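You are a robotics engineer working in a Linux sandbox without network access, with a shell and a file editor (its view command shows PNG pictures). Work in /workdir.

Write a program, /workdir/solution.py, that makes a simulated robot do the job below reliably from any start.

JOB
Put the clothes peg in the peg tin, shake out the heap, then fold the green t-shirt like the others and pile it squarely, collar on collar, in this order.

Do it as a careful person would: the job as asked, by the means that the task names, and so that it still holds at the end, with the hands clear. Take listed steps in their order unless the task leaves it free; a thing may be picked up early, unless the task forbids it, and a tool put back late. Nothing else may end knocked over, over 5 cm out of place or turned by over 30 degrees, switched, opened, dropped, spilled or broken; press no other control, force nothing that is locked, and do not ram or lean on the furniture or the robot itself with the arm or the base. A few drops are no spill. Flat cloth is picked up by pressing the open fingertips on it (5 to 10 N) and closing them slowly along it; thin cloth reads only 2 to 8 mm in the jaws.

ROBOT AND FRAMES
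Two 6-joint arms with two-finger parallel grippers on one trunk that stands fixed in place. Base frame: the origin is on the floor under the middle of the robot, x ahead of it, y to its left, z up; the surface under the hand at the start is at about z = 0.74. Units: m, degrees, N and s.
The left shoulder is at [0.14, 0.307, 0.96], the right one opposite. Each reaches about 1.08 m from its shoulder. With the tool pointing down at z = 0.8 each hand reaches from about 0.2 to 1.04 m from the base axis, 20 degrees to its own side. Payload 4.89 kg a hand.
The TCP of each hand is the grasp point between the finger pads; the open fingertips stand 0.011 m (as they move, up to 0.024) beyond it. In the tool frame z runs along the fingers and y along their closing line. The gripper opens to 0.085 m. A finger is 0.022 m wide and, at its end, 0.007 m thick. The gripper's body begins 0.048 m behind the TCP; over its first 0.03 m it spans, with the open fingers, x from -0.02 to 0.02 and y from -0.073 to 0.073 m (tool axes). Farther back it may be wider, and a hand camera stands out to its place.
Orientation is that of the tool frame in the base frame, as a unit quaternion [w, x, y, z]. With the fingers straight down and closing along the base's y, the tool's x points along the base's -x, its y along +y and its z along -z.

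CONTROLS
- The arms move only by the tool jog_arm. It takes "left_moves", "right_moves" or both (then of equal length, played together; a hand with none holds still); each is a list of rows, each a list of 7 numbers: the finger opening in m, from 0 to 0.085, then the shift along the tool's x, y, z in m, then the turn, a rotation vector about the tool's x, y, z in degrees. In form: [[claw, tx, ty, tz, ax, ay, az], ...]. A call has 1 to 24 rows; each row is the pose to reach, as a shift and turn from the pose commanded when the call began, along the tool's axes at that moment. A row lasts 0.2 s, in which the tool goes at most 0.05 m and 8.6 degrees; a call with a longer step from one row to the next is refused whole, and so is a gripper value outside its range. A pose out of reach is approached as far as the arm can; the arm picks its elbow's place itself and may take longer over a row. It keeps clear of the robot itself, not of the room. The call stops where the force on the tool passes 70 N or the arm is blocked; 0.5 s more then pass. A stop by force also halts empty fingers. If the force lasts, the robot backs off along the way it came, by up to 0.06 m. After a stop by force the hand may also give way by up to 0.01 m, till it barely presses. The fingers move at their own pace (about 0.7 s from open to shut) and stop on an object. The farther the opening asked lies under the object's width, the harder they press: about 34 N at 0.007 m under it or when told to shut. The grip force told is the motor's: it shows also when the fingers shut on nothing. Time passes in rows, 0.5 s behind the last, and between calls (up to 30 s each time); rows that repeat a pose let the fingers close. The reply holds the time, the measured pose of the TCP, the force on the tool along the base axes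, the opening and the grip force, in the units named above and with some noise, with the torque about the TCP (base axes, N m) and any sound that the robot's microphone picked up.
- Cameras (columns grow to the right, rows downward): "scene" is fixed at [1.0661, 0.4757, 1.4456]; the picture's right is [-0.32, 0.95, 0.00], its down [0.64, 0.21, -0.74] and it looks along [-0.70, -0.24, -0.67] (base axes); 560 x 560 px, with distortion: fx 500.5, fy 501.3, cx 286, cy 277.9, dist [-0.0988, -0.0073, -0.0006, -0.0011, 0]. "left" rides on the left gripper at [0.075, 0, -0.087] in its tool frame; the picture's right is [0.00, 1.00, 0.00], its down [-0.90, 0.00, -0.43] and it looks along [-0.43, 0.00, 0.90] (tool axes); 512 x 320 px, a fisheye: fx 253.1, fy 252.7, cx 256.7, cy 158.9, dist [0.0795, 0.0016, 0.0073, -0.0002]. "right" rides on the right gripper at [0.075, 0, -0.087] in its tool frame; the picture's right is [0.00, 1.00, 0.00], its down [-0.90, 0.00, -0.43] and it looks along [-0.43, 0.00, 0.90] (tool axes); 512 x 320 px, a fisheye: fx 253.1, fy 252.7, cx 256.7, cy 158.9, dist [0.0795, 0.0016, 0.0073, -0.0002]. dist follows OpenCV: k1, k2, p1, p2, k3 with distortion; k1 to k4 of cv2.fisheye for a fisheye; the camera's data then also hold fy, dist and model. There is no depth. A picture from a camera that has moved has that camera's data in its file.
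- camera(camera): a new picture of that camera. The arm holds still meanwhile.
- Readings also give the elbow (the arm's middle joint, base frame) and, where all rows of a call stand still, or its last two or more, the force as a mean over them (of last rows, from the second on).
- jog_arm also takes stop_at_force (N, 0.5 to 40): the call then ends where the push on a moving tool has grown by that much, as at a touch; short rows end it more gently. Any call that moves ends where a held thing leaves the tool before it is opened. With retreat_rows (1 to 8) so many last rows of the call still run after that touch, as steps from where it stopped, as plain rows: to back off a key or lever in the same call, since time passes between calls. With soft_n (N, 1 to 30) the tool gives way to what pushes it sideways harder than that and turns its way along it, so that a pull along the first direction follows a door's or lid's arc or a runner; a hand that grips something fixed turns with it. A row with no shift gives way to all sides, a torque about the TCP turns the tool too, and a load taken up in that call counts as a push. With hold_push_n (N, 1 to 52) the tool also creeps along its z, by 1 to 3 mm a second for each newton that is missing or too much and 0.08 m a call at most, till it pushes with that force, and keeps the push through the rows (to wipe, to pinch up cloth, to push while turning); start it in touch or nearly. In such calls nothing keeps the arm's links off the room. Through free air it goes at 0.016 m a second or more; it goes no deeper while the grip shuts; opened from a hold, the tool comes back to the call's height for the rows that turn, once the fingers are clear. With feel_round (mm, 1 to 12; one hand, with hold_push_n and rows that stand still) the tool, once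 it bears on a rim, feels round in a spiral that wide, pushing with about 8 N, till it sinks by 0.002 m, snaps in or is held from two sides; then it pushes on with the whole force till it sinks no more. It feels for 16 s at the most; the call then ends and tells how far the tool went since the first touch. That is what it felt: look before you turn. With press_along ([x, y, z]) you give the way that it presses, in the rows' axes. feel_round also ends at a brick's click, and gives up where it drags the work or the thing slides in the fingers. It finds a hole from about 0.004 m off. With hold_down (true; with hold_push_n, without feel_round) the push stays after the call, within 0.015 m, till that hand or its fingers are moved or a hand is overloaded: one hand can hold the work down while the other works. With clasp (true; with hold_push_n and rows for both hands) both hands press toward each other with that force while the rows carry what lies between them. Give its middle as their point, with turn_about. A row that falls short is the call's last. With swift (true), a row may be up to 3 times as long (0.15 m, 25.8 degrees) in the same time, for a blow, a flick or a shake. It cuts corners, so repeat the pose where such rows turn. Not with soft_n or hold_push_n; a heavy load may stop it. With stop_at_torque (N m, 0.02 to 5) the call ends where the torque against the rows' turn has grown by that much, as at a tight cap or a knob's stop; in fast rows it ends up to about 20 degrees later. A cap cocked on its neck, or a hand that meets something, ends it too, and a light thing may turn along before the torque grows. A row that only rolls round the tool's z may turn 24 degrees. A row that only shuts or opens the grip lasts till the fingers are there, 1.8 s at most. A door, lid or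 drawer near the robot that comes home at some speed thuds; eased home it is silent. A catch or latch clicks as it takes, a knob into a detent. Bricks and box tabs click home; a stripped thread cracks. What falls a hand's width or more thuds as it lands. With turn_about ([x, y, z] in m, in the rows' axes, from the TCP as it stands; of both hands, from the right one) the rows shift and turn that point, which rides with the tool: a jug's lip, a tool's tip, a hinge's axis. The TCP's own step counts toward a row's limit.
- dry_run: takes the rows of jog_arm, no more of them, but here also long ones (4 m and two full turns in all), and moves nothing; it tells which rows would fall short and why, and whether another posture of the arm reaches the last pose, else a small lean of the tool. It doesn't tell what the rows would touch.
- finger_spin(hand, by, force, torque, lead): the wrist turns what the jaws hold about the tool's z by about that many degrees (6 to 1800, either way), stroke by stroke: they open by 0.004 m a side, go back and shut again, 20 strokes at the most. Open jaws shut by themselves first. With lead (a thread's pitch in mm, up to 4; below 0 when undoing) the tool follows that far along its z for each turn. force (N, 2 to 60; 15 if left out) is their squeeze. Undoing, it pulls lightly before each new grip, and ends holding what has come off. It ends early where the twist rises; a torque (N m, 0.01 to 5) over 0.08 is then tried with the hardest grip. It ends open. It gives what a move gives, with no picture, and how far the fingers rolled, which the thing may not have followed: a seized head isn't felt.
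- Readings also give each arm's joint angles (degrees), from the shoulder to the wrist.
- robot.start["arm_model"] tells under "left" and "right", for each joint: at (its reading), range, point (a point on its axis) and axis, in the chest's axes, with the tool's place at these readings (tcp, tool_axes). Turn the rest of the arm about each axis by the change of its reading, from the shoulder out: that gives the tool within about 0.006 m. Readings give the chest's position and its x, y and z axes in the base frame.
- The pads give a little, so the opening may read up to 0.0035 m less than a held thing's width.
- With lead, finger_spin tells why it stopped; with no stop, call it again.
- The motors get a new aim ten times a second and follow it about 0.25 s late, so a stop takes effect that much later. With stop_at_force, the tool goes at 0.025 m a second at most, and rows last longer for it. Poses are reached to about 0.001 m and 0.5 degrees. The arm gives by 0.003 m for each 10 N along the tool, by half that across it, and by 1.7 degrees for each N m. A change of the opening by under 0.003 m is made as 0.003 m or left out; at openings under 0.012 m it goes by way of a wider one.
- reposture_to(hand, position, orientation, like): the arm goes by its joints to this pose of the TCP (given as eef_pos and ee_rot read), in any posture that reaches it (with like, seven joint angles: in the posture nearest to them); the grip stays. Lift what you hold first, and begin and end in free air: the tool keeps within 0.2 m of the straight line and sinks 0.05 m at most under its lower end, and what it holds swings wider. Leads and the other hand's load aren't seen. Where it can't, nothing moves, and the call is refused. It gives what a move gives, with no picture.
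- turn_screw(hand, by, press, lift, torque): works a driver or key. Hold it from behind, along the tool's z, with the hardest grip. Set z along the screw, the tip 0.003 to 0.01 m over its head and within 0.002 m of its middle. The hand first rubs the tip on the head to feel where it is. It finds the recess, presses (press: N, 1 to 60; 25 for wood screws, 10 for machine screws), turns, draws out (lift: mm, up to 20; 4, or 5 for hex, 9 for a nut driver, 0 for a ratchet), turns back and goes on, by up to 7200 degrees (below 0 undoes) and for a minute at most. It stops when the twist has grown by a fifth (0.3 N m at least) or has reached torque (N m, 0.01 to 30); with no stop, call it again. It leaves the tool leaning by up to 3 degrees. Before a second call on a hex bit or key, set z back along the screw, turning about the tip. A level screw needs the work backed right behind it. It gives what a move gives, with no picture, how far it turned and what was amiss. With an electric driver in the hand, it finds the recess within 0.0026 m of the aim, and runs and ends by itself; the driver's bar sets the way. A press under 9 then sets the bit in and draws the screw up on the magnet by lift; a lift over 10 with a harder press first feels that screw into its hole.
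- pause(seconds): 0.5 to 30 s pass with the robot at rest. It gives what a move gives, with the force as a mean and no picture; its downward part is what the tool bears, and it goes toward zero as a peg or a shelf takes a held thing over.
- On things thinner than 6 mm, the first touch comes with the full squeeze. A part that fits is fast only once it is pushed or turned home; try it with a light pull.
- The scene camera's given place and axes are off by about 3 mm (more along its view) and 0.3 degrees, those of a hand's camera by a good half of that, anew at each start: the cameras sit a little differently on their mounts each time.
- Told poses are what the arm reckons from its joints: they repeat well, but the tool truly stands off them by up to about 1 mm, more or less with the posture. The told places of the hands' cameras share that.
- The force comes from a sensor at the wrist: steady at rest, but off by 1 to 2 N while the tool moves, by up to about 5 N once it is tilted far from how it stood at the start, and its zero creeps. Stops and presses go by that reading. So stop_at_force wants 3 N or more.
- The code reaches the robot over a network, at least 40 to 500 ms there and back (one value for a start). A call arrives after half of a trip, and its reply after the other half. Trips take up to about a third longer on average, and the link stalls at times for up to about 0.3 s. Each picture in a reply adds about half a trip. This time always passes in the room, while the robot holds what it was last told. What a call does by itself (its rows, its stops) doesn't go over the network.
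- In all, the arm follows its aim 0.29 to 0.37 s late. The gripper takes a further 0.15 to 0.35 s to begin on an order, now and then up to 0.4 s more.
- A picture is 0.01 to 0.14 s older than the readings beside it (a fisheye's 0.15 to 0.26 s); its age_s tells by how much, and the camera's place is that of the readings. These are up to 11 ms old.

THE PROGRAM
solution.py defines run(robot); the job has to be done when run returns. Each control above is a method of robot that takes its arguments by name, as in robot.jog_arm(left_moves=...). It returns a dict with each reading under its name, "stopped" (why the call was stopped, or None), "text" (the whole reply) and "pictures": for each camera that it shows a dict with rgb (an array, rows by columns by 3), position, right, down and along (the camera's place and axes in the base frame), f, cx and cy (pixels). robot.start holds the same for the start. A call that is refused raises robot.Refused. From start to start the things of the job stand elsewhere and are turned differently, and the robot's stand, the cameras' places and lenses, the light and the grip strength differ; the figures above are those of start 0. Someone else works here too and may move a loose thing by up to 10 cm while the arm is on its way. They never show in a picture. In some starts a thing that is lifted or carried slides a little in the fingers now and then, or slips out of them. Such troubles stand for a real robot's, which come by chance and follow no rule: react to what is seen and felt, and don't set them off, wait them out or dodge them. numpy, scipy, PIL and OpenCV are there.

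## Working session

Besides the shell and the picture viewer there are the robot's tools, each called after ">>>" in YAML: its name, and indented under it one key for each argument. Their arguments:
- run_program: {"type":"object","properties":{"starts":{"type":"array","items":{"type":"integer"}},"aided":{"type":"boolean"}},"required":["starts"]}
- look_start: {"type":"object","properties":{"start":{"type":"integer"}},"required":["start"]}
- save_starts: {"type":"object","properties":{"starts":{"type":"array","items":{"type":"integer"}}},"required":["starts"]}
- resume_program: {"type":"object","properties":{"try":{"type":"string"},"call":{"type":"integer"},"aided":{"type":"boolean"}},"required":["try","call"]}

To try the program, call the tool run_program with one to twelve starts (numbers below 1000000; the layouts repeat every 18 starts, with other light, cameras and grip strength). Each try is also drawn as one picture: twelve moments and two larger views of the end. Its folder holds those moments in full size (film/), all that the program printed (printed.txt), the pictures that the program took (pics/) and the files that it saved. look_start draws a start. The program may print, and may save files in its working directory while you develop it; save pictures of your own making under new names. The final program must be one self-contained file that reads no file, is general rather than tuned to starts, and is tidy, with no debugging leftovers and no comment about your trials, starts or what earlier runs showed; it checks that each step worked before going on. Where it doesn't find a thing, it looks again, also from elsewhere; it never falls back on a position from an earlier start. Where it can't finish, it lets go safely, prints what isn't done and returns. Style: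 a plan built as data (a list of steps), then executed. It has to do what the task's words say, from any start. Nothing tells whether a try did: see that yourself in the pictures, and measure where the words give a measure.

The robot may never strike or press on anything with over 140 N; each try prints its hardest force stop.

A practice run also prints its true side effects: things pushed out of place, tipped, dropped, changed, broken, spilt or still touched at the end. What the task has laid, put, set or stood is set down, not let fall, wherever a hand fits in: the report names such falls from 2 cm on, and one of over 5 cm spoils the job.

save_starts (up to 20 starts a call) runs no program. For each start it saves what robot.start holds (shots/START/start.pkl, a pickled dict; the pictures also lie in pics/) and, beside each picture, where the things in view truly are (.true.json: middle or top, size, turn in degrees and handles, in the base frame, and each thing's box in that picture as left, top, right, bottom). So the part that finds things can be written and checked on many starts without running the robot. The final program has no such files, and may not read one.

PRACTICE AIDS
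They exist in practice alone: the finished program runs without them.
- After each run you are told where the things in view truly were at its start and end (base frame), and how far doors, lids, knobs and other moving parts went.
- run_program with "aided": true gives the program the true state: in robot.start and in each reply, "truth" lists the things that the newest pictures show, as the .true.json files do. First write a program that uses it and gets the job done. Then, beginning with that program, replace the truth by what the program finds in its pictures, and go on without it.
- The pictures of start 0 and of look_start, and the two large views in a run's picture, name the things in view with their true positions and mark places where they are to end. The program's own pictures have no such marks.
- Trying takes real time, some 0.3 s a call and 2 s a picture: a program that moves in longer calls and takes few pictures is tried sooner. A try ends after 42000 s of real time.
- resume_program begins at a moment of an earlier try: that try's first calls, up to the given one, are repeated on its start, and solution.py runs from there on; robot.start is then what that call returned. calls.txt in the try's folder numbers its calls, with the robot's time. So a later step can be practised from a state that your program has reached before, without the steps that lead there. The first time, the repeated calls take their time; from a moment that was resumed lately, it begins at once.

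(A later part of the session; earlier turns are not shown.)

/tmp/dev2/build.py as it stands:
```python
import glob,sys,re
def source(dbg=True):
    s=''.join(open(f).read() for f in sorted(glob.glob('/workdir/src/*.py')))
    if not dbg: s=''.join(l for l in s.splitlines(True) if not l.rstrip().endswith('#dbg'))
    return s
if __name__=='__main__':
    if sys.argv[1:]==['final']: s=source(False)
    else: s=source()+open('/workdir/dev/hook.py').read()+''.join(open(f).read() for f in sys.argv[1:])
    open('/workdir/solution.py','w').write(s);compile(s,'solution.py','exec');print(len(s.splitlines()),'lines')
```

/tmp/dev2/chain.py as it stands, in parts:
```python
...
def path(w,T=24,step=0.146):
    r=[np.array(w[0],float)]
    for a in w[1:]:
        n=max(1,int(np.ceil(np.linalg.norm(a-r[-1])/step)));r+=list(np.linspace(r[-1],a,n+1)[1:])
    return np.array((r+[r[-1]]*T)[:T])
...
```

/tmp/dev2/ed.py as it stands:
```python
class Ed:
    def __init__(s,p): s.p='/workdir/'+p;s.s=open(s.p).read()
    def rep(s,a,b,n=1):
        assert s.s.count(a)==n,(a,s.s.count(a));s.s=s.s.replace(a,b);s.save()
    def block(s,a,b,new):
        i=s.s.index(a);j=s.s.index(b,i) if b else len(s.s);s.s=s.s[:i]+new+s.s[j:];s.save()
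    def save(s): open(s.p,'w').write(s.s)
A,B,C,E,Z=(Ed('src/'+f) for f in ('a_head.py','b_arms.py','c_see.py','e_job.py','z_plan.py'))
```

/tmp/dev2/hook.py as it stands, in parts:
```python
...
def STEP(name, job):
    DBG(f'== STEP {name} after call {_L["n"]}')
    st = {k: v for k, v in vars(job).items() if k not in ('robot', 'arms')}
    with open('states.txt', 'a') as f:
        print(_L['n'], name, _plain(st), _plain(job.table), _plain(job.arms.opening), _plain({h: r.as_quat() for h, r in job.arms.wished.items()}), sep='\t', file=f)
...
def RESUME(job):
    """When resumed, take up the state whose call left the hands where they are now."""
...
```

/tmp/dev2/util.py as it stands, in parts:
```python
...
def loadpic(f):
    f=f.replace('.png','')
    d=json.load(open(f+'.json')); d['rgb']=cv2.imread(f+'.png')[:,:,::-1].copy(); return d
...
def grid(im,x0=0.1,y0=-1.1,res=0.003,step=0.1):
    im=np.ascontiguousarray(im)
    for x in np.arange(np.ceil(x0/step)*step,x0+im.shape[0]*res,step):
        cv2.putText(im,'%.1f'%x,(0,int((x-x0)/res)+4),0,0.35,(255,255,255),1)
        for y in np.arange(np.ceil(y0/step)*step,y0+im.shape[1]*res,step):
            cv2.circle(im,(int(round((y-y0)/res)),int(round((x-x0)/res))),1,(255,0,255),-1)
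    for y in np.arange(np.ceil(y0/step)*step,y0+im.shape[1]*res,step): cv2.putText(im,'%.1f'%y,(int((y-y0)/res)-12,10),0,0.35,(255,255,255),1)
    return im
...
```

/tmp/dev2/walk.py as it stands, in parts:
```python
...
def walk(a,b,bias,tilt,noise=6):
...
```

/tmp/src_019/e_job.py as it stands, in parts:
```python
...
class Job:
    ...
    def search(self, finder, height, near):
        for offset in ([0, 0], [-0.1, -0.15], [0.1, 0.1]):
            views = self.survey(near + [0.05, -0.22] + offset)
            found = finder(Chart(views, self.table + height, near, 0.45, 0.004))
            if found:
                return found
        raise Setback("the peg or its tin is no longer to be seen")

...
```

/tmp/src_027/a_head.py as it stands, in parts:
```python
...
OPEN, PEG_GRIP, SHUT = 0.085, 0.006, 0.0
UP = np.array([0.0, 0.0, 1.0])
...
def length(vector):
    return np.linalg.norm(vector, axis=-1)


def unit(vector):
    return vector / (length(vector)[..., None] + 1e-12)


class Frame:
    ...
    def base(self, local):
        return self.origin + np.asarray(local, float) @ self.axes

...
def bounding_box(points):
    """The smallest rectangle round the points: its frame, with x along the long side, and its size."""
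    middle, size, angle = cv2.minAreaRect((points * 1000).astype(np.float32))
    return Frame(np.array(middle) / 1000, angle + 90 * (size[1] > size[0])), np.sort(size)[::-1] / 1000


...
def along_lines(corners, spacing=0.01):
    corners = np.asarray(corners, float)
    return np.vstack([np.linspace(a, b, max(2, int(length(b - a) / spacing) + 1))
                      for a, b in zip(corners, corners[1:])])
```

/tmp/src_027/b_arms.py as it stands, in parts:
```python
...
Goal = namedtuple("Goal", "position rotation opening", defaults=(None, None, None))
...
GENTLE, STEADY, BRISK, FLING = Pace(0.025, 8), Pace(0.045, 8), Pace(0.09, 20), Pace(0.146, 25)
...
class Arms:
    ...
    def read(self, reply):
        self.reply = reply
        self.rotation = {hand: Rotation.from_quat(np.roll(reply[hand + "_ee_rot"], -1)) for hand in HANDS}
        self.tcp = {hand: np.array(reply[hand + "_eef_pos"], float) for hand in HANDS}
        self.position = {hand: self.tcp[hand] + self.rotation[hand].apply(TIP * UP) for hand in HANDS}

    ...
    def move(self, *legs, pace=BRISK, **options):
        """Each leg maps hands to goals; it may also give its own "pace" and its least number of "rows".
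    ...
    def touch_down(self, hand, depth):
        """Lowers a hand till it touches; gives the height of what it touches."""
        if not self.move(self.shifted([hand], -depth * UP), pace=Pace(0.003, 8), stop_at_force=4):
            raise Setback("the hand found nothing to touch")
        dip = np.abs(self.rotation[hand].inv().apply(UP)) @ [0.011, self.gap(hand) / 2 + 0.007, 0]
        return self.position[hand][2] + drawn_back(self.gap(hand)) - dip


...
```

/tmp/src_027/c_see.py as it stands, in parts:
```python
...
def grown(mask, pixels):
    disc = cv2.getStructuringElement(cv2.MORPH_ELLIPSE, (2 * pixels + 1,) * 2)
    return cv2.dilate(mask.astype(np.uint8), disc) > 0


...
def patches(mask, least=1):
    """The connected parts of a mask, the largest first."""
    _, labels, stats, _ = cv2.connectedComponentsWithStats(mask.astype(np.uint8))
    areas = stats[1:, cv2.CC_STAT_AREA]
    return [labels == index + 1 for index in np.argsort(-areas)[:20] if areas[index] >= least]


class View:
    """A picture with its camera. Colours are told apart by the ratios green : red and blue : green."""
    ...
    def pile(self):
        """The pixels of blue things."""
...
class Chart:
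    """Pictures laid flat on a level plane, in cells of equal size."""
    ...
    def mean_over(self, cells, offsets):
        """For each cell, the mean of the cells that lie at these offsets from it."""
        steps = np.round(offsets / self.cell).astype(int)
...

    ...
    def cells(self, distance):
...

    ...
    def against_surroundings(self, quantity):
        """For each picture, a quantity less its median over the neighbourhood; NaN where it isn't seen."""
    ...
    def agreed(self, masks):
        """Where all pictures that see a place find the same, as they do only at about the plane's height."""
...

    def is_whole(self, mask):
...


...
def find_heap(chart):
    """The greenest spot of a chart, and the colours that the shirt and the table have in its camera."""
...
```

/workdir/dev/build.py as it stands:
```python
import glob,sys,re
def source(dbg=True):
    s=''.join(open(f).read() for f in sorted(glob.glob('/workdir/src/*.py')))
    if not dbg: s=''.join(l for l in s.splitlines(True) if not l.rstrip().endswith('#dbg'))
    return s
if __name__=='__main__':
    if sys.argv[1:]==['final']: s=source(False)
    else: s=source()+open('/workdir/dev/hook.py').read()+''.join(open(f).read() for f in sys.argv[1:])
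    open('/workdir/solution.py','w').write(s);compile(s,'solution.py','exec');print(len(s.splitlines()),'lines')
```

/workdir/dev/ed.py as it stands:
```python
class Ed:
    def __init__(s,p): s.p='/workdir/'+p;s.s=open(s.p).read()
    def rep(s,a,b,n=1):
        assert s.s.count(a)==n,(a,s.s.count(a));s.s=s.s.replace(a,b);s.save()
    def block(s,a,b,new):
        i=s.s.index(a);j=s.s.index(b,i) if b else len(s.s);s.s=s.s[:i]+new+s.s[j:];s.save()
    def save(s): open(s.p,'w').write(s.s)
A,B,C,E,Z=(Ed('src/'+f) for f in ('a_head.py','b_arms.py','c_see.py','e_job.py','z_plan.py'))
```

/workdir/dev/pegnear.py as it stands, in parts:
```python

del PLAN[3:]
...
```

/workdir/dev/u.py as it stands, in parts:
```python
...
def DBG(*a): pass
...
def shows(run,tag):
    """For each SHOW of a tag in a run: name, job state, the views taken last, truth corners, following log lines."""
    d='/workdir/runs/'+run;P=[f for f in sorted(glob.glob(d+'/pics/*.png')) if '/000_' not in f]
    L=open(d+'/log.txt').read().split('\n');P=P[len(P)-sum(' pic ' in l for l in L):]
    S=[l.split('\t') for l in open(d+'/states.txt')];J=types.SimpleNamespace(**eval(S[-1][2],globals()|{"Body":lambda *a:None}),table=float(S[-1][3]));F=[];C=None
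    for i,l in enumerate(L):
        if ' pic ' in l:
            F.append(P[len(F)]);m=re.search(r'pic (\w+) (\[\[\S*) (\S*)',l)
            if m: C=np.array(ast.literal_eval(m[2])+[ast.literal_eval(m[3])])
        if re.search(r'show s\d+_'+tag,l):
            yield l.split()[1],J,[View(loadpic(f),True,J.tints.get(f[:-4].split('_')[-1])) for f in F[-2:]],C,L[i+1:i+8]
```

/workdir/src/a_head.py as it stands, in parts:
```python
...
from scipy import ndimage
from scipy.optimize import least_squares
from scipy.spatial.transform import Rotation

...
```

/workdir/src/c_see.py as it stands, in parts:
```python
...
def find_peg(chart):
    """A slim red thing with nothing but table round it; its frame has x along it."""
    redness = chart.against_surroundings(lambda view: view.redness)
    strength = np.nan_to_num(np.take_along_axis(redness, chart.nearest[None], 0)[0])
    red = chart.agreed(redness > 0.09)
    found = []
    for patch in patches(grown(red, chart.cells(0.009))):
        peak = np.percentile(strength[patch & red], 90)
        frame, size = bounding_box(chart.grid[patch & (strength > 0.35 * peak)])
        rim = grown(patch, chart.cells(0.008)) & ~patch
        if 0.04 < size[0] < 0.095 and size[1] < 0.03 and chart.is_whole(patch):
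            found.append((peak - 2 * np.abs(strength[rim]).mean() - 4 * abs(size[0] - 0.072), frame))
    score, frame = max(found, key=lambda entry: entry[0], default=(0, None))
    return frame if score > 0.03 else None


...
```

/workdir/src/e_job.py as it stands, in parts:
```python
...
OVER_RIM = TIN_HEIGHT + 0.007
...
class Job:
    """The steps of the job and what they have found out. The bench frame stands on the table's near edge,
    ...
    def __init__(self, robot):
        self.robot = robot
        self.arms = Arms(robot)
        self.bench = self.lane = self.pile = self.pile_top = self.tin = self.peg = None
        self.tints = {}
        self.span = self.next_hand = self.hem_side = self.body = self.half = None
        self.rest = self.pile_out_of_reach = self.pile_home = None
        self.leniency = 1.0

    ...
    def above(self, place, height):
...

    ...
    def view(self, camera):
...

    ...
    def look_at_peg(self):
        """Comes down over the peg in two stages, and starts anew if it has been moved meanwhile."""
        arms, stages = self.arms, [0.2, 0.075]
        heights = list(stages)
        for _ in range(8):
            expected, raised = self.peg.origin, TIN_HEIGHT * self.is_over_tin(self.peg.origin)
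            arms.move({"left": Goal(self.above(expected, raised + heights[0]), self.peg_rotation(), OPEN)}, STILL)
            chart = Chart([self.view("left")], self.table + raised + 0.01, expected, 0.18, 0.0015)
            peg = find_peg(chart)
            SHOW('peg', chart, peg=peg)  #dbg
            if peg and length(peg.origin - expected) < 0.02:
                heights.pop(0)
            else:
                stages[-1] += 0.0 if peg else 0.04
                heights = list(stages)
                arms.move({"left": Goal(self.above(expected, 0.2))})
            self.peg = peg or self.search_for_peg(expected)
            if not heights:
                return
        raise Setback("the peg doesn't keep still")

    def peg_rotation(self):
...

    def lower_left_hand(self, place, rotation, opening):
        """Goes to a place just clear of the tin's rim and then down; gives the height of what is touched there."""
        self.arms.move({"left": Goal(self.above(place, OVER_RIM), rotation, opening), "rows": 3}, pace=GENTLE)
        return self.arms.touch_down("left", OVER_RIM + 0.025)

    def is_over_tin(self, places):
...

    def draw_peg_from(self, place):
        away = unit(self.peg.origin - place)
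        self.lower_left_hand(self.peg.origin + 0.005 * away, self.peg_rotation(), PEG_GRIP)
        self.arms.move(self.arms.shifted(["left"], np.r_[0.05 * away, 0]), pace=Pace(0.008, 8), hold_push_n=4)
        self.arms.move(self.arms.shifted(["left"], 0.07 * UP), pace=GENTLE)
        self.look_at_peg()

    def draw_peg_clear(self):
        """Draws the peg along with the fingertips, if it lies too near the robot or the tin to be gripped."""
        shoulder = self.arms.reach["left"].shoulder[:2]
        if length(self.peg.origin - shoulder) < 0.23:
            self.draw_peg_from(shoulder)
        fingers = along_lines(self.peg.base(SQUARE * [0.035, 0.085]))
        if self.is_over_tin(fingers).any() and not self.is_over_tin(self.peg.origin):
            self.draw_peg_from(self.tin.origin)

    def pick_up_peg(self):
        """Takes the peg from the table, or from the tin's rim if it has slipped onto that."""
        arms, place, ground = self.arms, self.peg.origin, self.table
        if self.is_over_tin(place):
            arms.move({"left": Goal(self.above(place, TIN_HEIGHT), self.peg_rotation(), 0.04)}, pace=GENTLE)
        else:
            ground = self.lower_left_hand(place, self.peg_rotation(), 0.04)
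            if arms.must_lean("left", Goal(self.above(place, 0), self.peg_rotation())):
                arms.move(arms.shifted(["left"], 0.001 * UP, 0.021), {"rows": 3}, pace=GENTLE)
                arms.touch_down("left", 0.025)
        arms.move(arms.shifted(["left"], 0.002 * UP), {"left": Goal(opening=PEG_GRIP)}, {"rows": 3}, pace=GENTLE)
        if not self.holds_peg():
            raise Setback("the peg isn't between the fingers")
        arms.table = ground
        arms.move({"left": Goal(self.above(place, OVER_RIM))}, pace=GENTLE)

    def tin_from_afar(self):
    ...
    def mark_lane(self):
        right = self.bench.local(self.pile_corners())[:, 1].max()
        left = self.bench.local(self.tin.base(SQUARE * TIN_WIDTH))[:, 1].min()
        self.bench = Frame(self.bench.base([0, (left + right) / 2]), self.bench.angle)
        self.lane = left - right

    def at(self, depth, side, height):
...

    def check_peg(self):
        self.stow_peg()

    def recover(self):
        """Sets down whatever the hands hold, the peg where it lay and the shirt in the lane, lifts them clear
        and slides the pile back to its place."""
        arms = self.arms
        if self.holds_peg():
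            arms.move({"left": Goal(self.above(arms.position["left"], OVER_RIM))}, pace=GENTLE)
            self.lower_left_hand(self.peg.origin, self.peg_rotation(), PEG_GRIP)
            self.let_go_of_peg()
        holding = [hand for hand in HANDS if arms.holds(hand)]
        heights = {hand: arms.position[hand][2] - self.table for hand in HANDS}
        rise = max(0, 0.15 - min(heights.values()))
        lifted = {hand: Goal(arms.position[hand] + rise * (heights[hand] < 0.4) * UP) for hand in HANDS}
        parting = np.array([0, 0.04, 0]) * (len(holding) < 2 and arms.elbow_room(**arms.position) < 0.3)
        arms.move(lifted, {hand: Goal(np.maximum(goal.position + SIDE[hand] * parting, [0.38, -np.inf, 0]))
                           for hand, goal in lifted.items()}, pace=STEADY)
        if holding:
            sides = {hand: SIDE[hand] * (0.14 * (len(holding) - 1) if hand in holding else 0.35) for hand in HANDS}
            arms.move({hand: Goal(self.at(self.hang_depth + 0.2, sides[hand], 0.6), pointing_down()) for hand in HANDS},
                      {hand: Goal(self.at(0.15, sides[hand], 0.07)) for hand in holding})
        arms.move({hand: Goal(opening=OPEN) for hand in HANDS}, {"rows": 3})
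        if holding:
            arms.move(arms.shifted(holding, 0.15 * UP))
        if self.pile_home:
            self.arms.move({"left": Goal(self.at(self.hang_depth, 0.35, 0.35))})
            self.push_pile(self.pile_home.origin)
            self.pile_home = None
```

View /workdir/dev/v.png

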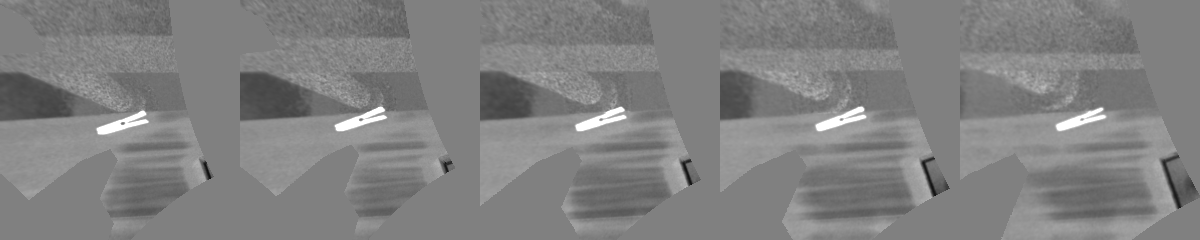

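```bash
cd /workdir/dev && python3 - <<'EOF'
from ed import *
E.rep('''        arms, stages = self.arms, [0.2, 0.075]
        heights = list(stages)
        for _ in range(8):''','''        arms, heights = self.arms, [0.2, 0.075]
        for _ in range(8):''')
E.rep('''                stages[-1] += 0.0 if peg else 0.04
                heights = list(stages)
''','''                heights = [0.2, 0.075]
''')
C.rep('''    red = chart.agreed(redness > 0.09)
    found = []
    for patch in patches(grown(red, chart.cells(0.009))):
        peak = np.percentile(strength[patch & red], 90)
        frame, size = bounding_box(chart.grid[patch & (strength > 0.35 * peak)])
        rim = grown(patch, chart.cells(0.008)) & ~patch
        if 0.04 < size[0] < 0.095 and size[1] < 0.03 and chart.is_whole(patch):
            found.append((peak - 2 * np.abs(strength[rim]).mean() - 4 * abs(size[0] - 0.072), frame))
''','''    found = []
    for red in (chart.agreed(redness > least) for least in (0.09, 0.25)):
        for patch in patches(grown(red, chart.cells(0.009))):
            peak = np.percentile(strength[patch & red], 90)
            frame, size = bounding_box(chart.grid[patch & (strength > 0.35 * peak)])
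            rim = grown(patch, chart.cells(0.008)) & ~patch
            if 0.04 < size[0] < 0.095 and size[1] < 0.03 and chart.is_whole(patch):
                found.append((peak - 2 * np.abs(strength[rim]).mean() - 4 * abs(size[0] - 0.072), frame))
''')
EOF
cat > /tmp/pg2.py <<'EOF'
import sys; sys.path.insert(0,'/workdir/dev')
from u import *
def cands(chart):
    redness = chart.against_surroundings(lambda view: view.redness)
    strength = np.nan_to_num(np.take_along_axis(redness, chart.nearest[None], 0)[0])
    found=[]
    for least in (0.09,0.25):
      red=chart.agreed(redness > least)
      for patch in patches(grown(red, chart.cells(0.009))):
        peak = np.percentile(strength[patch & red], 90)
        frame, size = bounding_box(chart.grid[patch & (strength > 0.35 * peak)])
        rim = grown(patch, chart.cells(0.008)) & ~patch
        if 0.04 < size[0] < 0.095 and size[1] < 0.03 and chart.is_whole(patch):
            found.append((round(float(peak - 2 * np.abs(strength[rim]).mean() - 4 * abs(size[0] - 0.072)),2), least, frame.origin))
    return sorted(found,key=lambda e:-e[0])
n=0
for d in sorted(glob.glob('/workdir/runs/0[12]*_start*')):
    if not os.path.exists(d+'/log.txt'): continue
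    L=open(d+'/log.txt').read().split('\n')
    P=[f for f in sorted(glob.glob(d+'/pics/*.png')) if '/000_' not in f]
    P=P[len(P)-sum(' pic ' in l for l in L):];F=[]
    for l in L:
        if ' pic ' in l:
            if len(F)>=len(P): break
            F.append(P[len(F)])
        m=re.search(r'show s\d+_(things|peg) Frame\(\[([-\d.]+), ([-\d.]+)\]',l)
        if not m: continue
        p=np.array([float(m[2]),float(m[3])])
        if m[1]=='things': ch=Chart([View(loadpic(f)) for f in F[-2:]],0.748,[0.65,0],np.array([0.55,1.0]),0.004)
        else: ch=Chart([View(loadpic(F[-1]))],0.75,p,0.18,0.0015)
        c=cands(ch);n+=1
        good=[e for e in c if length(e[2]-p)<0.03];bad=[e for e in c if length(e[2]-p)>=0.03]
        if not good or (bad and bad[0][0]>min(0.0,good[0][0]-0.2)): print(d[-14:],m[1],good[:2],bad[:2])
print(n)
EOF
time python3 /tmp/pg2.py | cut -c1-230 | tail -40
```

```text
uns/020_start7 things [(0.52, 0.25, array([0.346, 0.349])), (0.49, 0.09, array([0.346, 0.349]))] [(0.26, 0.25, array([ 0.318, -0.124])), (0.09, 0.25, array([ 0.394, -0.126]))]
uns/020_start8 things [(0.47, 0.25, array([0.525, 0.294])), (0.43, 0.09, array([0.526, 0.294]))] [(0.07, 0.09, array([ 0.294, -0.484]))]
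uns/021_start0 things [(0.49, 0.25, array([0.511, 0.348])), (0.48, 0.09, array([0.51 , 0.349]))] [(0.15, 0.25, array([ 0.412, -0.194])), (0.03, 0.09, array([ 0.337, -0.47 ]))]
ns/021_start11 things [(0.54, 0.25, array([0.315, 0.267])), (0.46, 0.09, array([0.316, 0.268]))] [(0.01, 0.09, array([0.619, 0.856]))]
uns/021_start3 things [(0.43, 0.25, array([0.678, 0.37 ])), (0.41, 0.09, array([0.679, 0.369]))] [(0.09, 0.25, array([ 0.467, -0.404])), (-0.08, 0.09, array([ 0.556, -0.133]))]
uns/021_start9 things [(0.46, 0.25, array([0.35 , 0.375])), (0.42, 0.09, array([0.35 , 0.375]))] [(0.05, 0.25, array([0.651, 0.894])), (-0.01, 0.09, array([0.486, 0.966]))]
ns/022_start19 things [(0.6, 0.09, array([0.28 , 0.216])), (0.6, 0.25, array([0.28 , 0.216]))] [(0.03, 0.25, array([0.614, 0.758])), (-0.1, 0.09, array([ 1.022, -0.873]))]
ns/022_start29 things [(0.9, 0.25, array([0.311, 0.265])), (0.85, 0.09, array([0.311, 0.265]))] [(0.13, 0.25, array([ 0.393, -0.203])), (0.04, 0.25, array([0.532, 0.725]))]
ns/022_start31 things [(0.54, 0.25, array([0.346, 0.222])), (0.49, 0.09, array([0.347, 0.222]))] [(0.01, 0.09, array([ 0.998, -0.31 ]))]
ns/022_start32 things [(0.56, 0.25, array([ 0.325, -0.069])), (0.53, 0.09, array([ 0.325, -0.069]))] [(0.11, 0.25, array([ 0.383, -0.601])), (-0.03, 0.09, array([0.16 , 0.222]))]
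ns/022_start33 things [(0.41, 0.25, array([0.306, 0.112])), (0.38, 0.09, array([0.306, 0.112]))] [(0.05, 0.09, array([0.19 , 0.462])), (0.0, 0.25, array([ 0.343, -0.378]))]
ns/022_start39 things [(0.48, 0.25, array([0.677, 0.368])), (0.43, 0.09, array([0.677, 0.368]))] [(0.06, 0.09, array([0.568, 0.293])), (0.02, 0.09, array([0.554, 0.217]))]
uns/023_start0 things [(0.53, 0.25, array([0.51 , 0.349])), (0.48, 0.09, array([0.51 , 0.349]))] [(0.13, 0.25, array([ 0.412, -0.194])), (0.05, 0.09, array([ 0.337, -0.47 ]))]
ns/023_start10 things [(0.69, 0.25, array([0.359, 0.354])), (0.62, 0.09, array([0.36 , 0.354]))] [(0.25, 0.25, array([ 0.342, -0.146]))]
ns/023_start16 things [(0.46, 0.25, array([0.369, 0.252])), (0.4, 0.09, array([0.369, 0.252]))] [(0.23, 0.25, array([ 0.378, -0.252]))]
uns/023_start2 things [(0.52, 0.25, array([0.386, 0.276])), (0.5, 0.09, array([0.386, 0.276]))] [(0.12, 0.25, array([ 0.403, -0.198])), (-0.02, 0.09, array([ 0.498, -0.6  ]))]
uns/023_start3 things [(0.43, 0.09, array([0.68, 0.37])), (0.43, 0.25, array([0.68, 0.37]))] [(0.05, 0.25, array([ 0.468, -0.402])), (-0.08, 0.09, array([ 0.56 , -0.134]))]
ns/023_start32 things [(0.56, 0.25, array([ 0.324, -0.07 ])), (0.54, 0.09, array([ 0.325, -0.069]))] [(0.01, 0.25, array([ 0.37 , -0.606])), (-0.01, 0.09, array([0.214, 0.258]))]
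uns/023_start5 things [(0.54, 0.25, array([0.539, 0.27 ])), (0.51, 0.09, array([0.538, 0.269]))] [(0.17, 0.25, array([ 0.467, -0.522])), (-0.03, 0.09, array([ 0.149, -0.528]))]
uns/023_start6 things [(0.6, 0.25, array([0.407, 0.26 ])), (0.57, 0.09, array([0.407, 0.259]))] [(0.02, 0.25, array([ 0.336, -0.272]))]
uns/023_start9 things [(0.48, 0.25, array([0.348, 0.376])), (0.44, 0.09, array([0.348, 0.376]))] [(0.09, 0.25, array([0.647, 0.889])), (-0.07, 0.09, array([ 0.151, -0.338]))]
ns/024_start60 things [(0.43, 0.25, array([0.406, 0.259])), (0.38, 0.09, array([0.407, 0.258]))] [(0.09, 0.09, array([ 0.752, -0.422]))]
ns/024_start62 things [(0.4, 0.25, array([0.519, 0.293])), (0.35, 0.09, array([0.519, 0.293]))] [(0.06, 0.09, array([ 0.506, -0.248])), (-0.21, 0.09, array([ 0.407, -0.219]))]
ns/024_start63 things [(0.49, 0.25, array([0.352, 0.377])), (0.47, 0.09, array([0.353, 0.377]))] [(0.24, 0.25, array([ 0.36 , -0.154])), (-0.16, 0.09, array([0.314, 0.503]))]
ns/024_start64 things [(0.79, 0.25, array([0.358, 0.356])), (0.69, 0.09, array([0.357, 0.357]))] [(0.16, 0.25, array([ 0.35, -0.15])), (-0.31, 0.25, array([0.447, 0.805]))]
ns/024_start69 things [(0.39, 0.25, array([0.442, 0.28 ])), (0.38, 0.09, array([0.443, 0.28 ]))] [(0.09, 0.25, array([ 0.501, -0.213])), (-0.09, 0.09, array([ 0.75 , -0.358]))]
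ns/024_start73 things [(0.67, 0.25, array([0.268, 0.314])), (0.65, 0.09, array([0.268, 0.314]))] [(0.06, 0.09, array([ 0.607, -0.336])), (-0.01, 0.25, array([ 0.32 , -0.211]))]
ns/024_start75 things [(0.67, 0.25, array([0.68 , 0.368])), (0.65, 0.09, array([0.68 , 0.368]))] [(0.07, 0.09, array([0.51, 0.02])), (-0.04, 0.09, array([0.571, 0.308]))]
ns/024_start75 things [(0.55, 0.25, array([0.681, 0.371])), (0.5, 0.09, array([0.68 , 0.372]))] [(0.04, 0.25, array([ 0.486, -0.312])), (-0.03, 0.09, array([1.087, 0.889]))]
ns/024_start77 things [(0.58, 0.25, array([0.54 , 0.267])), (0.51, 0.09, array([0.54 , 0.269]))] [(0.17, 0.25, array([ 0.469, -0.514]))]
ns/027_start11 things [(0.54, 0.25, array([0.315, 0.267])), (0.46, 0.09, array([0.316, 0.268]))] [(0.01, 0.09, array([0.619, 0.856]))]
uns/027_start7 peg [(0.84, 0.25, array([0.293, 0.364])), (0.83, 0.09, array([0.293, 0.364]))] [(0.02, 0.09, array([0.243, 0.33 ]))]
uns/027_start7 peg [(0.8, 0.25, array([0.295, 0.364])), (0.76, 0.09, array([0.295, 0.364]))] [(0.03, 0.09, array([0.247, 0.328]))]
ns/027_start73 things [(0.66, 0.25, array([0.268, 0.314])), (0.62, 0.09, array([0.268, 0.314]))] [(0.05, 0.25, array([ 0.326, -0.209])), (0.04, 0.09, array([ 0.607, -0.338]))]
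uns/027_start9 things [(0.46, 0.25, array([0.35 , 0.375])), (0.42, 0.09, array([0.35 , 0.375]))] [(0.05, 0.25, array([0.651, 0.894])), (-0.01, 0.09, array([0.486, 0.966]))]
ns/029_start11 things [(0.53, 0.25, array([0.315, 0.267])), (0.47, 0.09, array([0.315, 0.267]))] [(0.01, 0.09, array([0.618, 0.856]))]
ns/029_start73 things [(0.67, 0.25, array([0.268, 0.314])), (0.65, 0.09, array([0.268, 0.314]))] [(0.06, 0.09, array([ 0.607, -0.336])), (-0.01, 0.25, array([ 0.32 , -0.211]))]
uns/029_start9 things [(0.48, 0.25, array([0.348, 0.376])), (0.44, 0.09, array([0.348, 0.376]))] [(0.09, 0.25, array([0.647, 0.889])), (-0.07, 0.09, array([ 0.151, -0.338]))]
uns/029_start9 peg [(0.05, 0.09, array([0.273, 0.243]))] [(0.74, 0.25, array([0.234, 0.348])), (0.61, 0.09, array([0.232, 0.348]))]
455
real	0m20.055s
user	0m16.869s
sys	0m0.895s
```

```bash
cd /workdir/dev && python3 - <<'EOF'
from ed import *
C.rep('''    found = []
    for red in (chart.agreed(redness > least) for least in (0.09, 0.25)):
        for patch in patches(grown(red, chart.cells(0.009))):
            peak = np.percentile(strength[patch & red], 90)
            frame, size = bounding_box(chart.grid[patch & (strength > 0.35 * peak)])
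            rim = grown(patch, chart.cells(0.008)) & ~patch
            if 0.04 < size[0] < 0.095 and size[1] < 0.03 and chart.is_whole(patch):
                found.append((peak - 2 * np.abs(strength[rim]).mean() - 4 * abs(size[0] - 0.072), frame))
''','''    red = chart.agreed(redness > 0.09)
    found = []
    for patch in patches(grown(red, chart.cells(0.009))):
        peak = np.percentile(strength[patch & red], 90)
        core, rim = patch & (strength > 0.35 * peak), grown(patch, chart.cells(0.008)) & ~patch
        frame, size = bounding_box(chart.grid[core])
        if 0.04 < size[0] < 0.095 and size[1] < 0.03 and chart.is_whole(grown(core, chart.cells(0.009))):
            found.append((peak - 2 * np.abs(strength[rim]).mean() - 4 * abs(size[0] - 0.072), frame))
''')
EOF
python3 - <<'EOF'
s=open('/tmp/pg2.py').read()
s=s.replace("for least in (0.09,0.25)","for least in (0.09,)").replace("chart.is_whole(patch)","chart.is_whole(grown(patch & (strength > 0.35 * peak), chart.cells(0.009)))").replace("bad[0][0]>min(0.0,good[0][0]-0.2)","bad[0][0]>min(0.07,good[0][0]-0.25) or good[0][0]<0.3")
s=s.replace("if not good or (bad and","if not good or good[0][0]<0.3 or (bad and")
open('/tmp/pg2.py','w').write(s)
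EOF
python3 /tmp/pg2.py | cut -c1-230 | tail -30
```

```text
ns/020_start10 peg [] []
ns/020_start13 peg [(0.13, 0.09, array([0.34 , 0.258]))] []
ns/020_start13 peg [(0.11, 0.09, array([0.34 , 0.261]))] []
ns/024_start60 things [(0.38, 0.09, array([0.407, 0.258]))] [(0.09, 0.09, array([ 0.752, -0.422]))]
uns/029_start9 peg [] [(0.61, 0.09, array([0.232, 0.348]))]
455
```

```bash
cd /workdir/dev && python3 - <<'EOF'
from ed import *
E.rep('''    def draw_peg_from(self, place):
        away = unit(self.peg.origin - place)
        self.lower_left_hand(self.peg.origin + 0.005 * away, self.peg_rotation(), PEG_GRIP)
''','''    def draw_peg_from(self, place, lead):
        away = unit(self.peg.origin - place)
        self.lower_left_hand(self.peg.origin + lead * away, self.peg_rotation(), PEG_GRIP)
''')
E.rep("self.draw_peg_from(shoulder)","self.draw_peg_from(shoulder, -0.008)")
E.rep("self.draw_peg_from(self.tin.origin)","self.draw_peg_from(self.tin.origin, 0.005)")
E.rep('''        self.arms.move({"left": Goal(self.above(place, OVER_RIM), rotation, opening), "rows": 3}, pace=GENTLE)
        return self.arms.touch_down("left", OVER_RIM + 0.025)
''','''        self.arms.move({"left": Goal(self.above(place, self.over_rim), rotation, opening), "rows": 3}, pace=GENTLE)
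        return self.arms.touch_down("left", self.over_rim + 0.025)
''')
E.rep('''        arms.table = ground
        arms.move({"left": Goal(self.above(place, OVER_RIM))}, pace=GENTLE)
''','''        lean = length(arms.rotation["left"].apply(UP)[:2])
        arms.table, self.over_rim = ground, OVER_RIM + 0.06 * lean
        arms.move({"left": Goal(self.above(place, self.over_rim))}, pace=GENTLE)
''')
E.rep('''Goal(self.above(arms.position["left"], OVER_RIM))''','''Goal(self.above(arms.position["left"], self.over_rim))''')
E.rep('''        self.bench = self.lane = self.pile = self.pile_top = self.tin = self.peg = None
        self.tints = {}
''','''        self.bench = self.pile = self.pile_top = self.tin = self.peg = None
        self.tints = {}
        self.over_rim = OVER_RIM
''')
E.rep('''        self.lane = left - right
''','')
EOF
grep -n "\.lane" hook.py ../src/*; cd .. && python3 dev/build.py dev/pegnear.py
```

```text
1602 lines
```

>>> run_program:
  starts: [73,9,139,7]
  aided: true

```text
start 73: the program ran to its end; ended at 122 s after 62 calls; force stops 0; side effects: none; picture: runs/030_start73/film.png
truly, at the start (base frame, m): clothes peg middle [0.272, 0.318, 0.753], turned 88.0 degrees; peg tin top [0.358, 0.418, 0.751], turned -93.0 degrees; green work t-shirt middle [0.487, 0.105, 0.801], its own corners (two of the hem, then the upper outer ends) [[0.574, 0.079, 0.748], [0.532, 0.092, 0.748], [0.557, 0.156, 0.764], [0.565, 0.14, 0.748]], the middle of its top edge [0.468, 0.111, 0.843], 10% lying open; peg tin middle [0.358, 0.418, 0.767], turned -93.0 degrees; grey work shorts middle [0.682, 0.609, 0.786], its own corners (two of the hem, then the upper outer ends) [[0.648, 0.552, 0.753], [0.752, 0.523, 0.753], [0.734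, 0.711, 0.753], [0.615, 0.63, 0.753]], the middle of its top edge [0.59, 0.69, 0.753], 20% lying open; small laundry basket middle [0.684, 0.61, 0.792], turned -85.0 degrees
truly, at the end (base frame, m): clothes peg middle [0.36, 0.417, 0.757], turned -140.0 degrees; peg tin top [0.358, 0.418, 0.751], turned -93.0 degrees; green work t-shirt middle [0.487, 0.105, 0.801], its own corners (two of the hem, then the upper outer ends) [[0.574, 0.079, 0.748], [0.532, 0.092, 0.748], [0.557, 0.156, 0.764], [0.565, 0.14, 0.748]], the middle of its top edge [0.468, 0.111, 0.843], 10% lying open; peg tin middle [0.358, 0.418, 0.767], turned -93.0 degrees; grey work shorts middle [0.682, 0.609, 0.786], its own corners (two of the hem, then the upper outer ends) [[0.648, 0.552, 0.753], [0.752, 0.523, 0.753], [0.734, 0.711, 0.753], [0.615, 0.63, 0.753]], the middle of its top edge [0.59, 0.69, 0.753], 20% lying open; small laundry basket middle [0.684, 0.61, 0.792], turned -85.0 degrees; folded blue t-shirt middle [0.467, -0.361, 0.776], turned -168.0 degrees; folded red t-shirt middle [0.47, -0.367, 0.756], turned -169.0 degrees
Setback in 'put the peg in the tin': test move
Done: the peg is in its tin and the green t-shirt lies folded on the pile.

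start 9: the program ran to its end; ended at 99 s after 64 calls; force stops 0; side effects: none; picture: runs/030_start9/film.png
truly, at the start (base frame, m): clothes peg middle [0.35, 0.38, 0.746], turned 14.0 degrees; peg tin top [0.33, 0.531, 0.744], turned -71.0 degrees; green work t-shirt middle [0.5, 0.137, 0.78], its own corners (two of the hem, then the upper outer ends) [[0.61, 0.149, 0.742], [0.49, 0.109, 0.741], [0.587, 0.242, 0.743], [0.582, 0.075, 0.741]], the middle of its top edge [0.381, 0.163, 0.743], 12% lying open; peg tin middle [0.33, 0.531, 0.76], turned -71.0 degrees; folded blue t-shirt middle [0.458, -0.333, 0.769], turned -178.0 degrees
truly, at the end (base frame, m): clothes peg middle [0.332, 0.527, 0.75], turned 66.0 degrees; peg tin top [0.33, 0.531, 0.744], turned -71.0 degrees; green work t-shirt middle [0.5, 0.137, 0.78], its own corners (two of the hem, then the upper outer ends) [[0.61, 0.149, 0.742], [0.49, 0.109, 0.741], [0.587, 0.242, 0.743], [0.582, 0.075, 0.741]], the middle of its top edge [0.381, 0.163, 0.743], 12% lying open; peg tin middle [0.33, 0.531, 0.76], turned -71.0 degrees; grey work shorts middle [0.714, 0.635, 0.779], its own corners (two of the hem, then the upper outer ends) [[0.677, 0.579, 0.746], [0.78, 0.546, 0.746], [0.77, 0.735, 0.746], [0.648, 0.659, 0.746]], the middle of its top edge [0.624, 0.719, 0.746], 20% lying open; small laundry basket middle [0.716, 0.635, 0.785], turned -87.0 degrees; folded blue t-shirt middle [0.458, -0.333, 0.769], turned -178.0 degrees; folded red t-shirt middle [0.452, -0.341, 0.749], turned -180.0 degrees
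Setback in 'put the peg in the tin': test move
Done: the peg is in its tin and the green t-shirt lies folded on the pile.

start 139: the program ran to its end; ended at 105 s after 62 calls; force stops 0; side effects: none; picture: runs/030_start139/film.png
truly, at the start (base frame, m): clothes peg middle [0.296, 0.265, 0.755], turned 101.0 degrees; peg tin top [0.347, 0.428, 0.753], turned -115.0 degrees; green work t-shirt middle [0.497, 0.089, 0.789], its own corners (two of the hem, then the upper outer ends) [[0.388, 0.068, 0.751], [0.504, 0.118, 0.75], [0.419, -0.023, 0.752], [0.409, 0.144, 0.75]], the middle of its top edge [0.617, 0.073, 0.752], 12% lying open; peg tin middle [0.347, 0.428, 0.769], turned -115.0 degrees; grey work shorts middle [0.687, 0.593, 0.788], its own corners (two of the hem, then the upper outer ends) [[0.654, 0.534, 0.755], [0.76, 0.51, 0.755], [0.735, 0.697, 0.755], [0.619, 0.611, 0.755]], the middle of its top edge [0.591, 0.669, 0.755], 20% lying open; small laundry basket middle [0.689, 0.593, 0.794], turned -82.0 degrees
truly, at the end (base frame, m): clothes peg middle [0.346, 0.427, 0.759], turned -160.0 degrees; peg tin top [0.347, 0.428, 0.753], turned -115.0 degrees; green work t-shirt middle [0.497, 0.089, 0.789], its own corners (two of the hem, then the upper outer ends) [[0.388, 0.068, 0.751], [0.504, 0.118, 0.75], [0.419, -0.023, 0.752], [0.409, 0.144, 0.75]], the middle of its top edge [0.617, 0.073, 0.752], 12% lying open; peg tin middle [0.347, 0.428, 0.769], turned -115.0 degrees; grey work shorts middle [0.687, 0.593, 0.788], its own corners (two of the hem, then the upper outer ends) [[0.654, 0.534, 0.755], [0.76, 0.51, 0.755], [0.735, 0.697, 0.755], [0.619, 0.611, 0.755]], the middle of its top edge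 [0.591, 0.669, 0.755], 20% lying open; small laundry basket middle [0.689, 0.593, 0.794], turned -82.0 degrees; folded blue t-shirt middle [0.512, -0.392, 0.778], turned -167.0 degrees; folded red t-shirt middle [0.515, -0.398, 0.758], turned -169.0 degrees
Setback in 'put the peg in the tin': test move
Done: the peg is in its tin and the green t-shirt lies folded on the pile.

start 7: the program ran to its end; ended at 84 s after 51 calls; force stops 0; side effects: none; picture: runs/030_start7/film.png
truly, at the start (base frame, m): clothes peg middle [0.345, 0.351, 0.738], turned -172.0 degrees; peg tin top [0.427, 0.528, 0.736], turned -61.0 degrees; green work t-shirt middle [0.499, 0.147, 0.772], its own corners (two of the hem, then the upper outer ends) [[0.388, 0.147, 0.734], [0.511, 0.174, 0.733], [0.401, 0.052, 0.735], [0.423, 0.218, 0.733]], the middle of its top edge [0.614, 0.108, 0.735], 12% lying open; peg tin middle [0.427, 0.528, 0.752], turned -61.0 degrees; grey work shorts middle [0.78, 0.605, 0.772], its own corners (two of the hem, then the upper outer ends) [[0.737, 0.554, 0.738], [0.837, 0.51, 0.738], [0.847, 0.699, 0.738], [0.717, 0.636, 0.738]], the middle of its top edge [0.701, 0.699, 0.738], 20% lying open
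truly, at the end (base frame, m): clothes peg middle [0.43, 0.529, 0.742], turned 164.0 degrees; peg tin top [0.427, 0.528, 0.736], turned -61.0 degrees; green work t-shirt middle [0.499, 0.147, 0.772], its own corners (two of the hem, then the upper outer ends) [[0.388, 0.147, 0.734], [0.511, 0.174, 0.733], [0.401, 0.052, 0.735], [0.423, 0.218, 0.733]], the middle of its top edge [0.614, 0.108, 0.735], 12% lying open; peg tin middle [0.427, 0.528, 0.752], turned -61.0 degrees; grey work shorts middle [0.78, 0.605, 0.772], its own corners (two of the hem, then the upper outer ends) [[0.737, 0.554, 0.738], [0.837, 0.51, 0.738], [0.847, 0.699, 0.738], [0.717, 0.636, 0.738]], the middle of its top edge [0.701, 0.699, 0.738], 20% lying open; small laundry basket middle [0.782, 0.606, 0.777], turned -93.0 degrees; folded blue t-shirt middle [0.408, -0.311, 0.761], turned 177.0 degrees; folded red t-shirt middle [0.403, -0.319, 0.741], turned 175.0 degrees
Setback in 'put the peg in the tin': test move
Done: the peg is in its tin and the green t-shirt lies folded on the pile.
```

```bash
cd /workdir && python3 dev/build.py final && awk 'length>120{print FILENAME":"FNR": "$0}' solution.py; python3 -m pyflakes solution.py 2>&1 | head; python3 - <<'EOF'
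import ast,collections,re
s=open('solution.py').read();t=ast.parse(s)
words=collections.Counter(re.findall(r'[A-Za-z_]\w*',s))
for n in ast.walk(t):
    if isinstance(n,(ast.FunctionDef,ast.ClassDef)) and words[n.name]<2: print('unused def',n.name)
loads={n.attr for n in ast.walk(t) if isinstance(n,ast.Attribute) and isinstance(n.ctx,ast.Load)}
print('attrs never read',{n.attr for n in ast.walk(t) if isinstance(n,ast.Attribute) and isinstance(n.ctx,ast.Store)}-loads)
nl={n.id for n in ast.walk(t) if isinstance(n,ast.Name) and isinstance(n.ctx,ast.Load)}
print('globals never read',{n.id for a in t.body if isinstance(a,ast.Assign) for n in ast.walk(a) if isinstance(n,ast.Name) and isinstance(n.ctx,ast.Store)}-nl)
for f in ast.walk(t):
    if isinstance(f,ast.FunctionDef):
        st={n.id for n in ast.walk(f) if isinstance(n,ast.Name) and isinstance(n.ctx,ast.Store)}|{a.arg for a in f.args.args}
        ld={n.id for n in ast.walk(f) if isinstance(n,ast.Name) and isinstance(n.ctx,ast.Load)}
        if st-ld-{'_','self'}: print(f.name,st-ld-{'_','self'})
for a in t.body:
    if isinstance(a,(ast.Import,ast.ImportFrom)):
        for n in a.names:
            if (n.asname or n.name) not in nl: print('import',n.name)
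EOF
grep -n "DBG\|SHOW\|#dbg\|_L\b\|truth" solution.py; grep -n "#" solution.py
```

```text
1474 lines
solution.py:531:         score = (np.min(sides, 0) + np.mean(sides, 0) - 1.5 * chart.mean_over(busy, along_lines(frame.base(1.7 * square)))
solution.py:753:         heap, self.tints["scene"] = find_heap(Chart([self.view("scene")], self.table + 0.06, [0.7, 0], np.array([0.38, 0.5]), 0.005))
solution.py:1010:                       {hand: Goal(self.above(grip.origin, 0.06)), "pace": STEADY}, {hand: Goal(opening=SHUT)}, {"rows": 2})
python3.13: No module named pyflakes
unused def run
attrs never read set()
globals never read set()
import least_squares
36:# ---------------------------------------------------------------- plane geometry
97:# ---------------------------------------------------------------- arms
330:# ---------------------------------------------------------------- pictures
682:# ---------------------------------------------------------------- the job
729:    # ------------------------------------------------------------ looking
793:    # ------------------------------------------------------------ the peg
914:    # ------------------------------------------------------------ the room on the table
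945:    # ------------------------------------------------------------ handling cloth
998:    # ------------------------------------------------------------ shaking out
1177:    # ------------------------------------------------------------ folding
1434:# ---------------------------------------------------------------- the plan
```

```bash
cd /workdir/dev && python3 - <<'EOF'
from ed import *
A.rep("from scipy.optimize import least_squares\n","")
C.rep('''        score = (np.min(sides, 0) + np.mean(sides, 0) - 1.5 * chart.mean_over(busy, along_lines(frame.base(1.7 * square)))
                 - (chart.mean_over(yellow, along_lines(frame.base(0.9 * square))) < 0.5))
''','''        clutter = chart.mean_over(busy, along_lines(frame.base(1.7 * square)))
        is_yellow = chart.mean_over(yellow, along_lines(frame.base(0.9 * square))) >= 0.5
        score = (np.min(sides, 0) + np.mean(sides, 0) - 1.5 * clutter) - ~is_yellow
''')
E.rep('''        heap, self.tints["scene"] = find_heap(Chart([self.view("scene")], self.table + 0.06, [0.7, 0], np.array([0.38, 0.5]), 0.005))
''','''        from_afar = Chart([self.view("scene")], self.table + 0.06, [0.7, 0], np.array([0.38, 0.5]), 0.005)
        heap, self.tints["scene"] = find_heap(from_afar)
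''')
E.rep('''                      {hand: Goal(self.above(grip.origin, 0.06)), "pace": STEADY}, {hand: Goal(opening=SHUT)}, {"rows": 2})
''','''                      {hand: Goal(self.above(grip.origin, 0.06)), "pace": STEADY},
                      {hand: Goal(opening=SHUT)}, {"rows": 2})
''')
E.rep('''    def check_peg(self):
''','''    def check_peg(self):
        """Looks into the tin once more, and puts the peg back if it is no longer there."""
''')
EOF
cat > ../src/z_plan.py <<'EOF'


# ---------------------------------------------------------------- the plan

Step = namedtuple("Step", "name action back_to")
PLAN = [
    Step("find the things", Job.find_things, Job.find_things),
    Step("measure the pile", Job.measure_pile, Job.find_things),
    Step("put the peg in the tin", Job.stow_peg, Job.stow_peg),
    Step("take the shirt by two far corners", Job.take_far_corners, Job.take_far_corners),
    Step("take it by its hem", Job.take_hem, Job.take_far_corners),
    Step("shake it out and spread it", Job.spread, Job.take_far_corners),
    Step("fold it in half", Job.fold_in_half, Job.take_far_corners),
    Step("fold its sides under", Job.fold_sides, Job.take_far_corners),
    Step("get it squarely on the pile", Job.square_up, Job.take_far_corners),
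    Step("leave the pile in its place", Job.return_pile, Job.return_pile),
    Step("see that the peg is still in the tin", Job.check_peg, Job.check_peg),
]
MOST_SETBACKS = 10


def run(robot):
    """Works through the plan. After a setback the hands are cleared and the plan is taken up at back_to."""
    job, troubles = Job(robot), (Setback, robot.Refused, ValueError)
    index = setbacks = 0
    index = RESUME(job)  #dbg
    while index < len(PLAN):
        step = PLAN[index]
        STEP(step.name, job)  #dbg
        try:
            step.action(job)
            index += 1
        except troubles as trouble:
            print(f"Setback in '{step.name}': {trouble}")
            DBG('SETBACK', trouble)  #dbg
            for _ in range(3):
                with suppress(*troubles):
                    job.recover()
                    break
            setbacks += 1
            index = [other.action for other in PLAN].index(step.back_to)
            if setbacks > MOST_SETBACKS:
                print("Not done: " + "; ".join(other.name for other in PLAN[index:]))
                return
    print("Done: the peg is in its tin and the green t-shirt lies folded on the pile.")
EOF
cd .. && python3 dev/build.py && (D=0 P=1 timeout 280 python3 dev/fake.py 0 3 | uniq | cut -c1-100 | tail -30; D=0 P=-1 timeout 250 python3 dev/fake.py 0 3 | uniq | cut -c1-100 | tail -30)
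```

```text
1586 lines
Done: the peg is in its tin and the green t-shirt lies folded on the pile.
# 0
 92[   8|199.4] REACH right row 5 [0.99 0.07 0.78] 0.824 90 -120 REACH right row 6 [0.99 0.07 0.8 ] 
115[   8|244.0] REACH right row 4 [ 0.35 -0.43  0.83] 0.195 90 -114
Done: the peg is in its tin and the green t-shirt lies folded on the pile.
# 3
 92[   8|196.4] REACH right row 4 [1.   0.01 0.78] 0.817 90 -117 REACH right row 5 [1.02 0.03 0.78] 
Done: the peg is in its tin and the green t-shirt lies folded on the pile.
# 0
102[   8|215.8] REACH right row 4 [ 0.35 -0.43  0.83] 0.195 90 -114
Done: the peg is in its tin and the green t-shirt lies folded on the pile.
# 3
```

```bash
cd /workdir/dev && python3 - <<'EOF'
from ed import *
Z.rep('''            index = [other.action for other in PLAN].index(step.back_to)
            if setbacks > MOST_SETBACKS:
                print("Not done: " + "; ".join(other.name for other in PLAN[index:]))
                return
''','''            if setbacks > MOST_SETBACKS:
                print("Not done: " + "; ".join(other.name for other in PLAN[index:]))
                return
            index = [other.action for other in PLAN].index(step.back_to)
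''')
EOF
cd .. && python3 dev/build.py final && awk 'length>120' solution.py; tail -45 solution.py; cp -r src /tmp/src_031; cp solution.py /tmp/final_031.py
```

```text
1476 lines
            self.arms.move({"left": Goal(self.at(self.hang_depth, 0.35, 0.35))})
            self.push_pile(self.pile_home.origin)
            self.pile_home = None


# ---------------------------------------------------------------- the plan

Step = namedtuple("Step", "name action back_to")
PLAN = [
    Step("find the things", Job.find_things, Job.find_things),
    Step("measure the pile", Job.measure_pile, Job.find_things),
    Step("put the peg in the tin", Job.stow_peg, Job.stow_peg),
    Step("take the shirt by two far corners", Job.take_far_corners, Job.take_far_corners),
    Step("take it by its hem", Job.take_hem, Job.take_far_corners),
    Step("shake it out and spread it", Job.spread, Job.take_far_corners),
    Step("fold it in half", Job.fold_in_half, Job.take_far_corners),
    Step("fold its sides under", Job.fold_sides, Job.take_far_corners),
    Step("get it squarely on the pile", Job.square_up, Job.take_far_corners),
    Step("leave the pile in its place", Job.return_pile, Job.return_pile),
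    Step("see that the peg is still in the tin", Job.check_peg, Job.check_peg),
]
MOST_SETBACKS = 10


def run(robot):
    """Works through the plan. After a setback the hands are cleared and the plan is taken up at back_to."""
    job, troubles = Job(robot), (Setback, robot.Refused, ValueError)
    index = setbacks = 0
    while index < len(PLAN):
        step = PLAN[index]
        try:
            step.action(job)
            index += 1
        except troubles as trouble:
            print(f"Setback in '{step.name}': {trouble}")
            for _ in range(3):
                with suppress(*troubles):
                    job.recover()
                    break
            setbacks += 1
            if setbacks > MOST_SETBACKS:
                print("Not done: " + "; ".join(other.name for other in PLAN[index:]))
                return
            index = [other.action for other in PLAN].index(step.back_to)
    print("Done: the peg is in its tin and the green t-shirt lies folded on the pile.")
```

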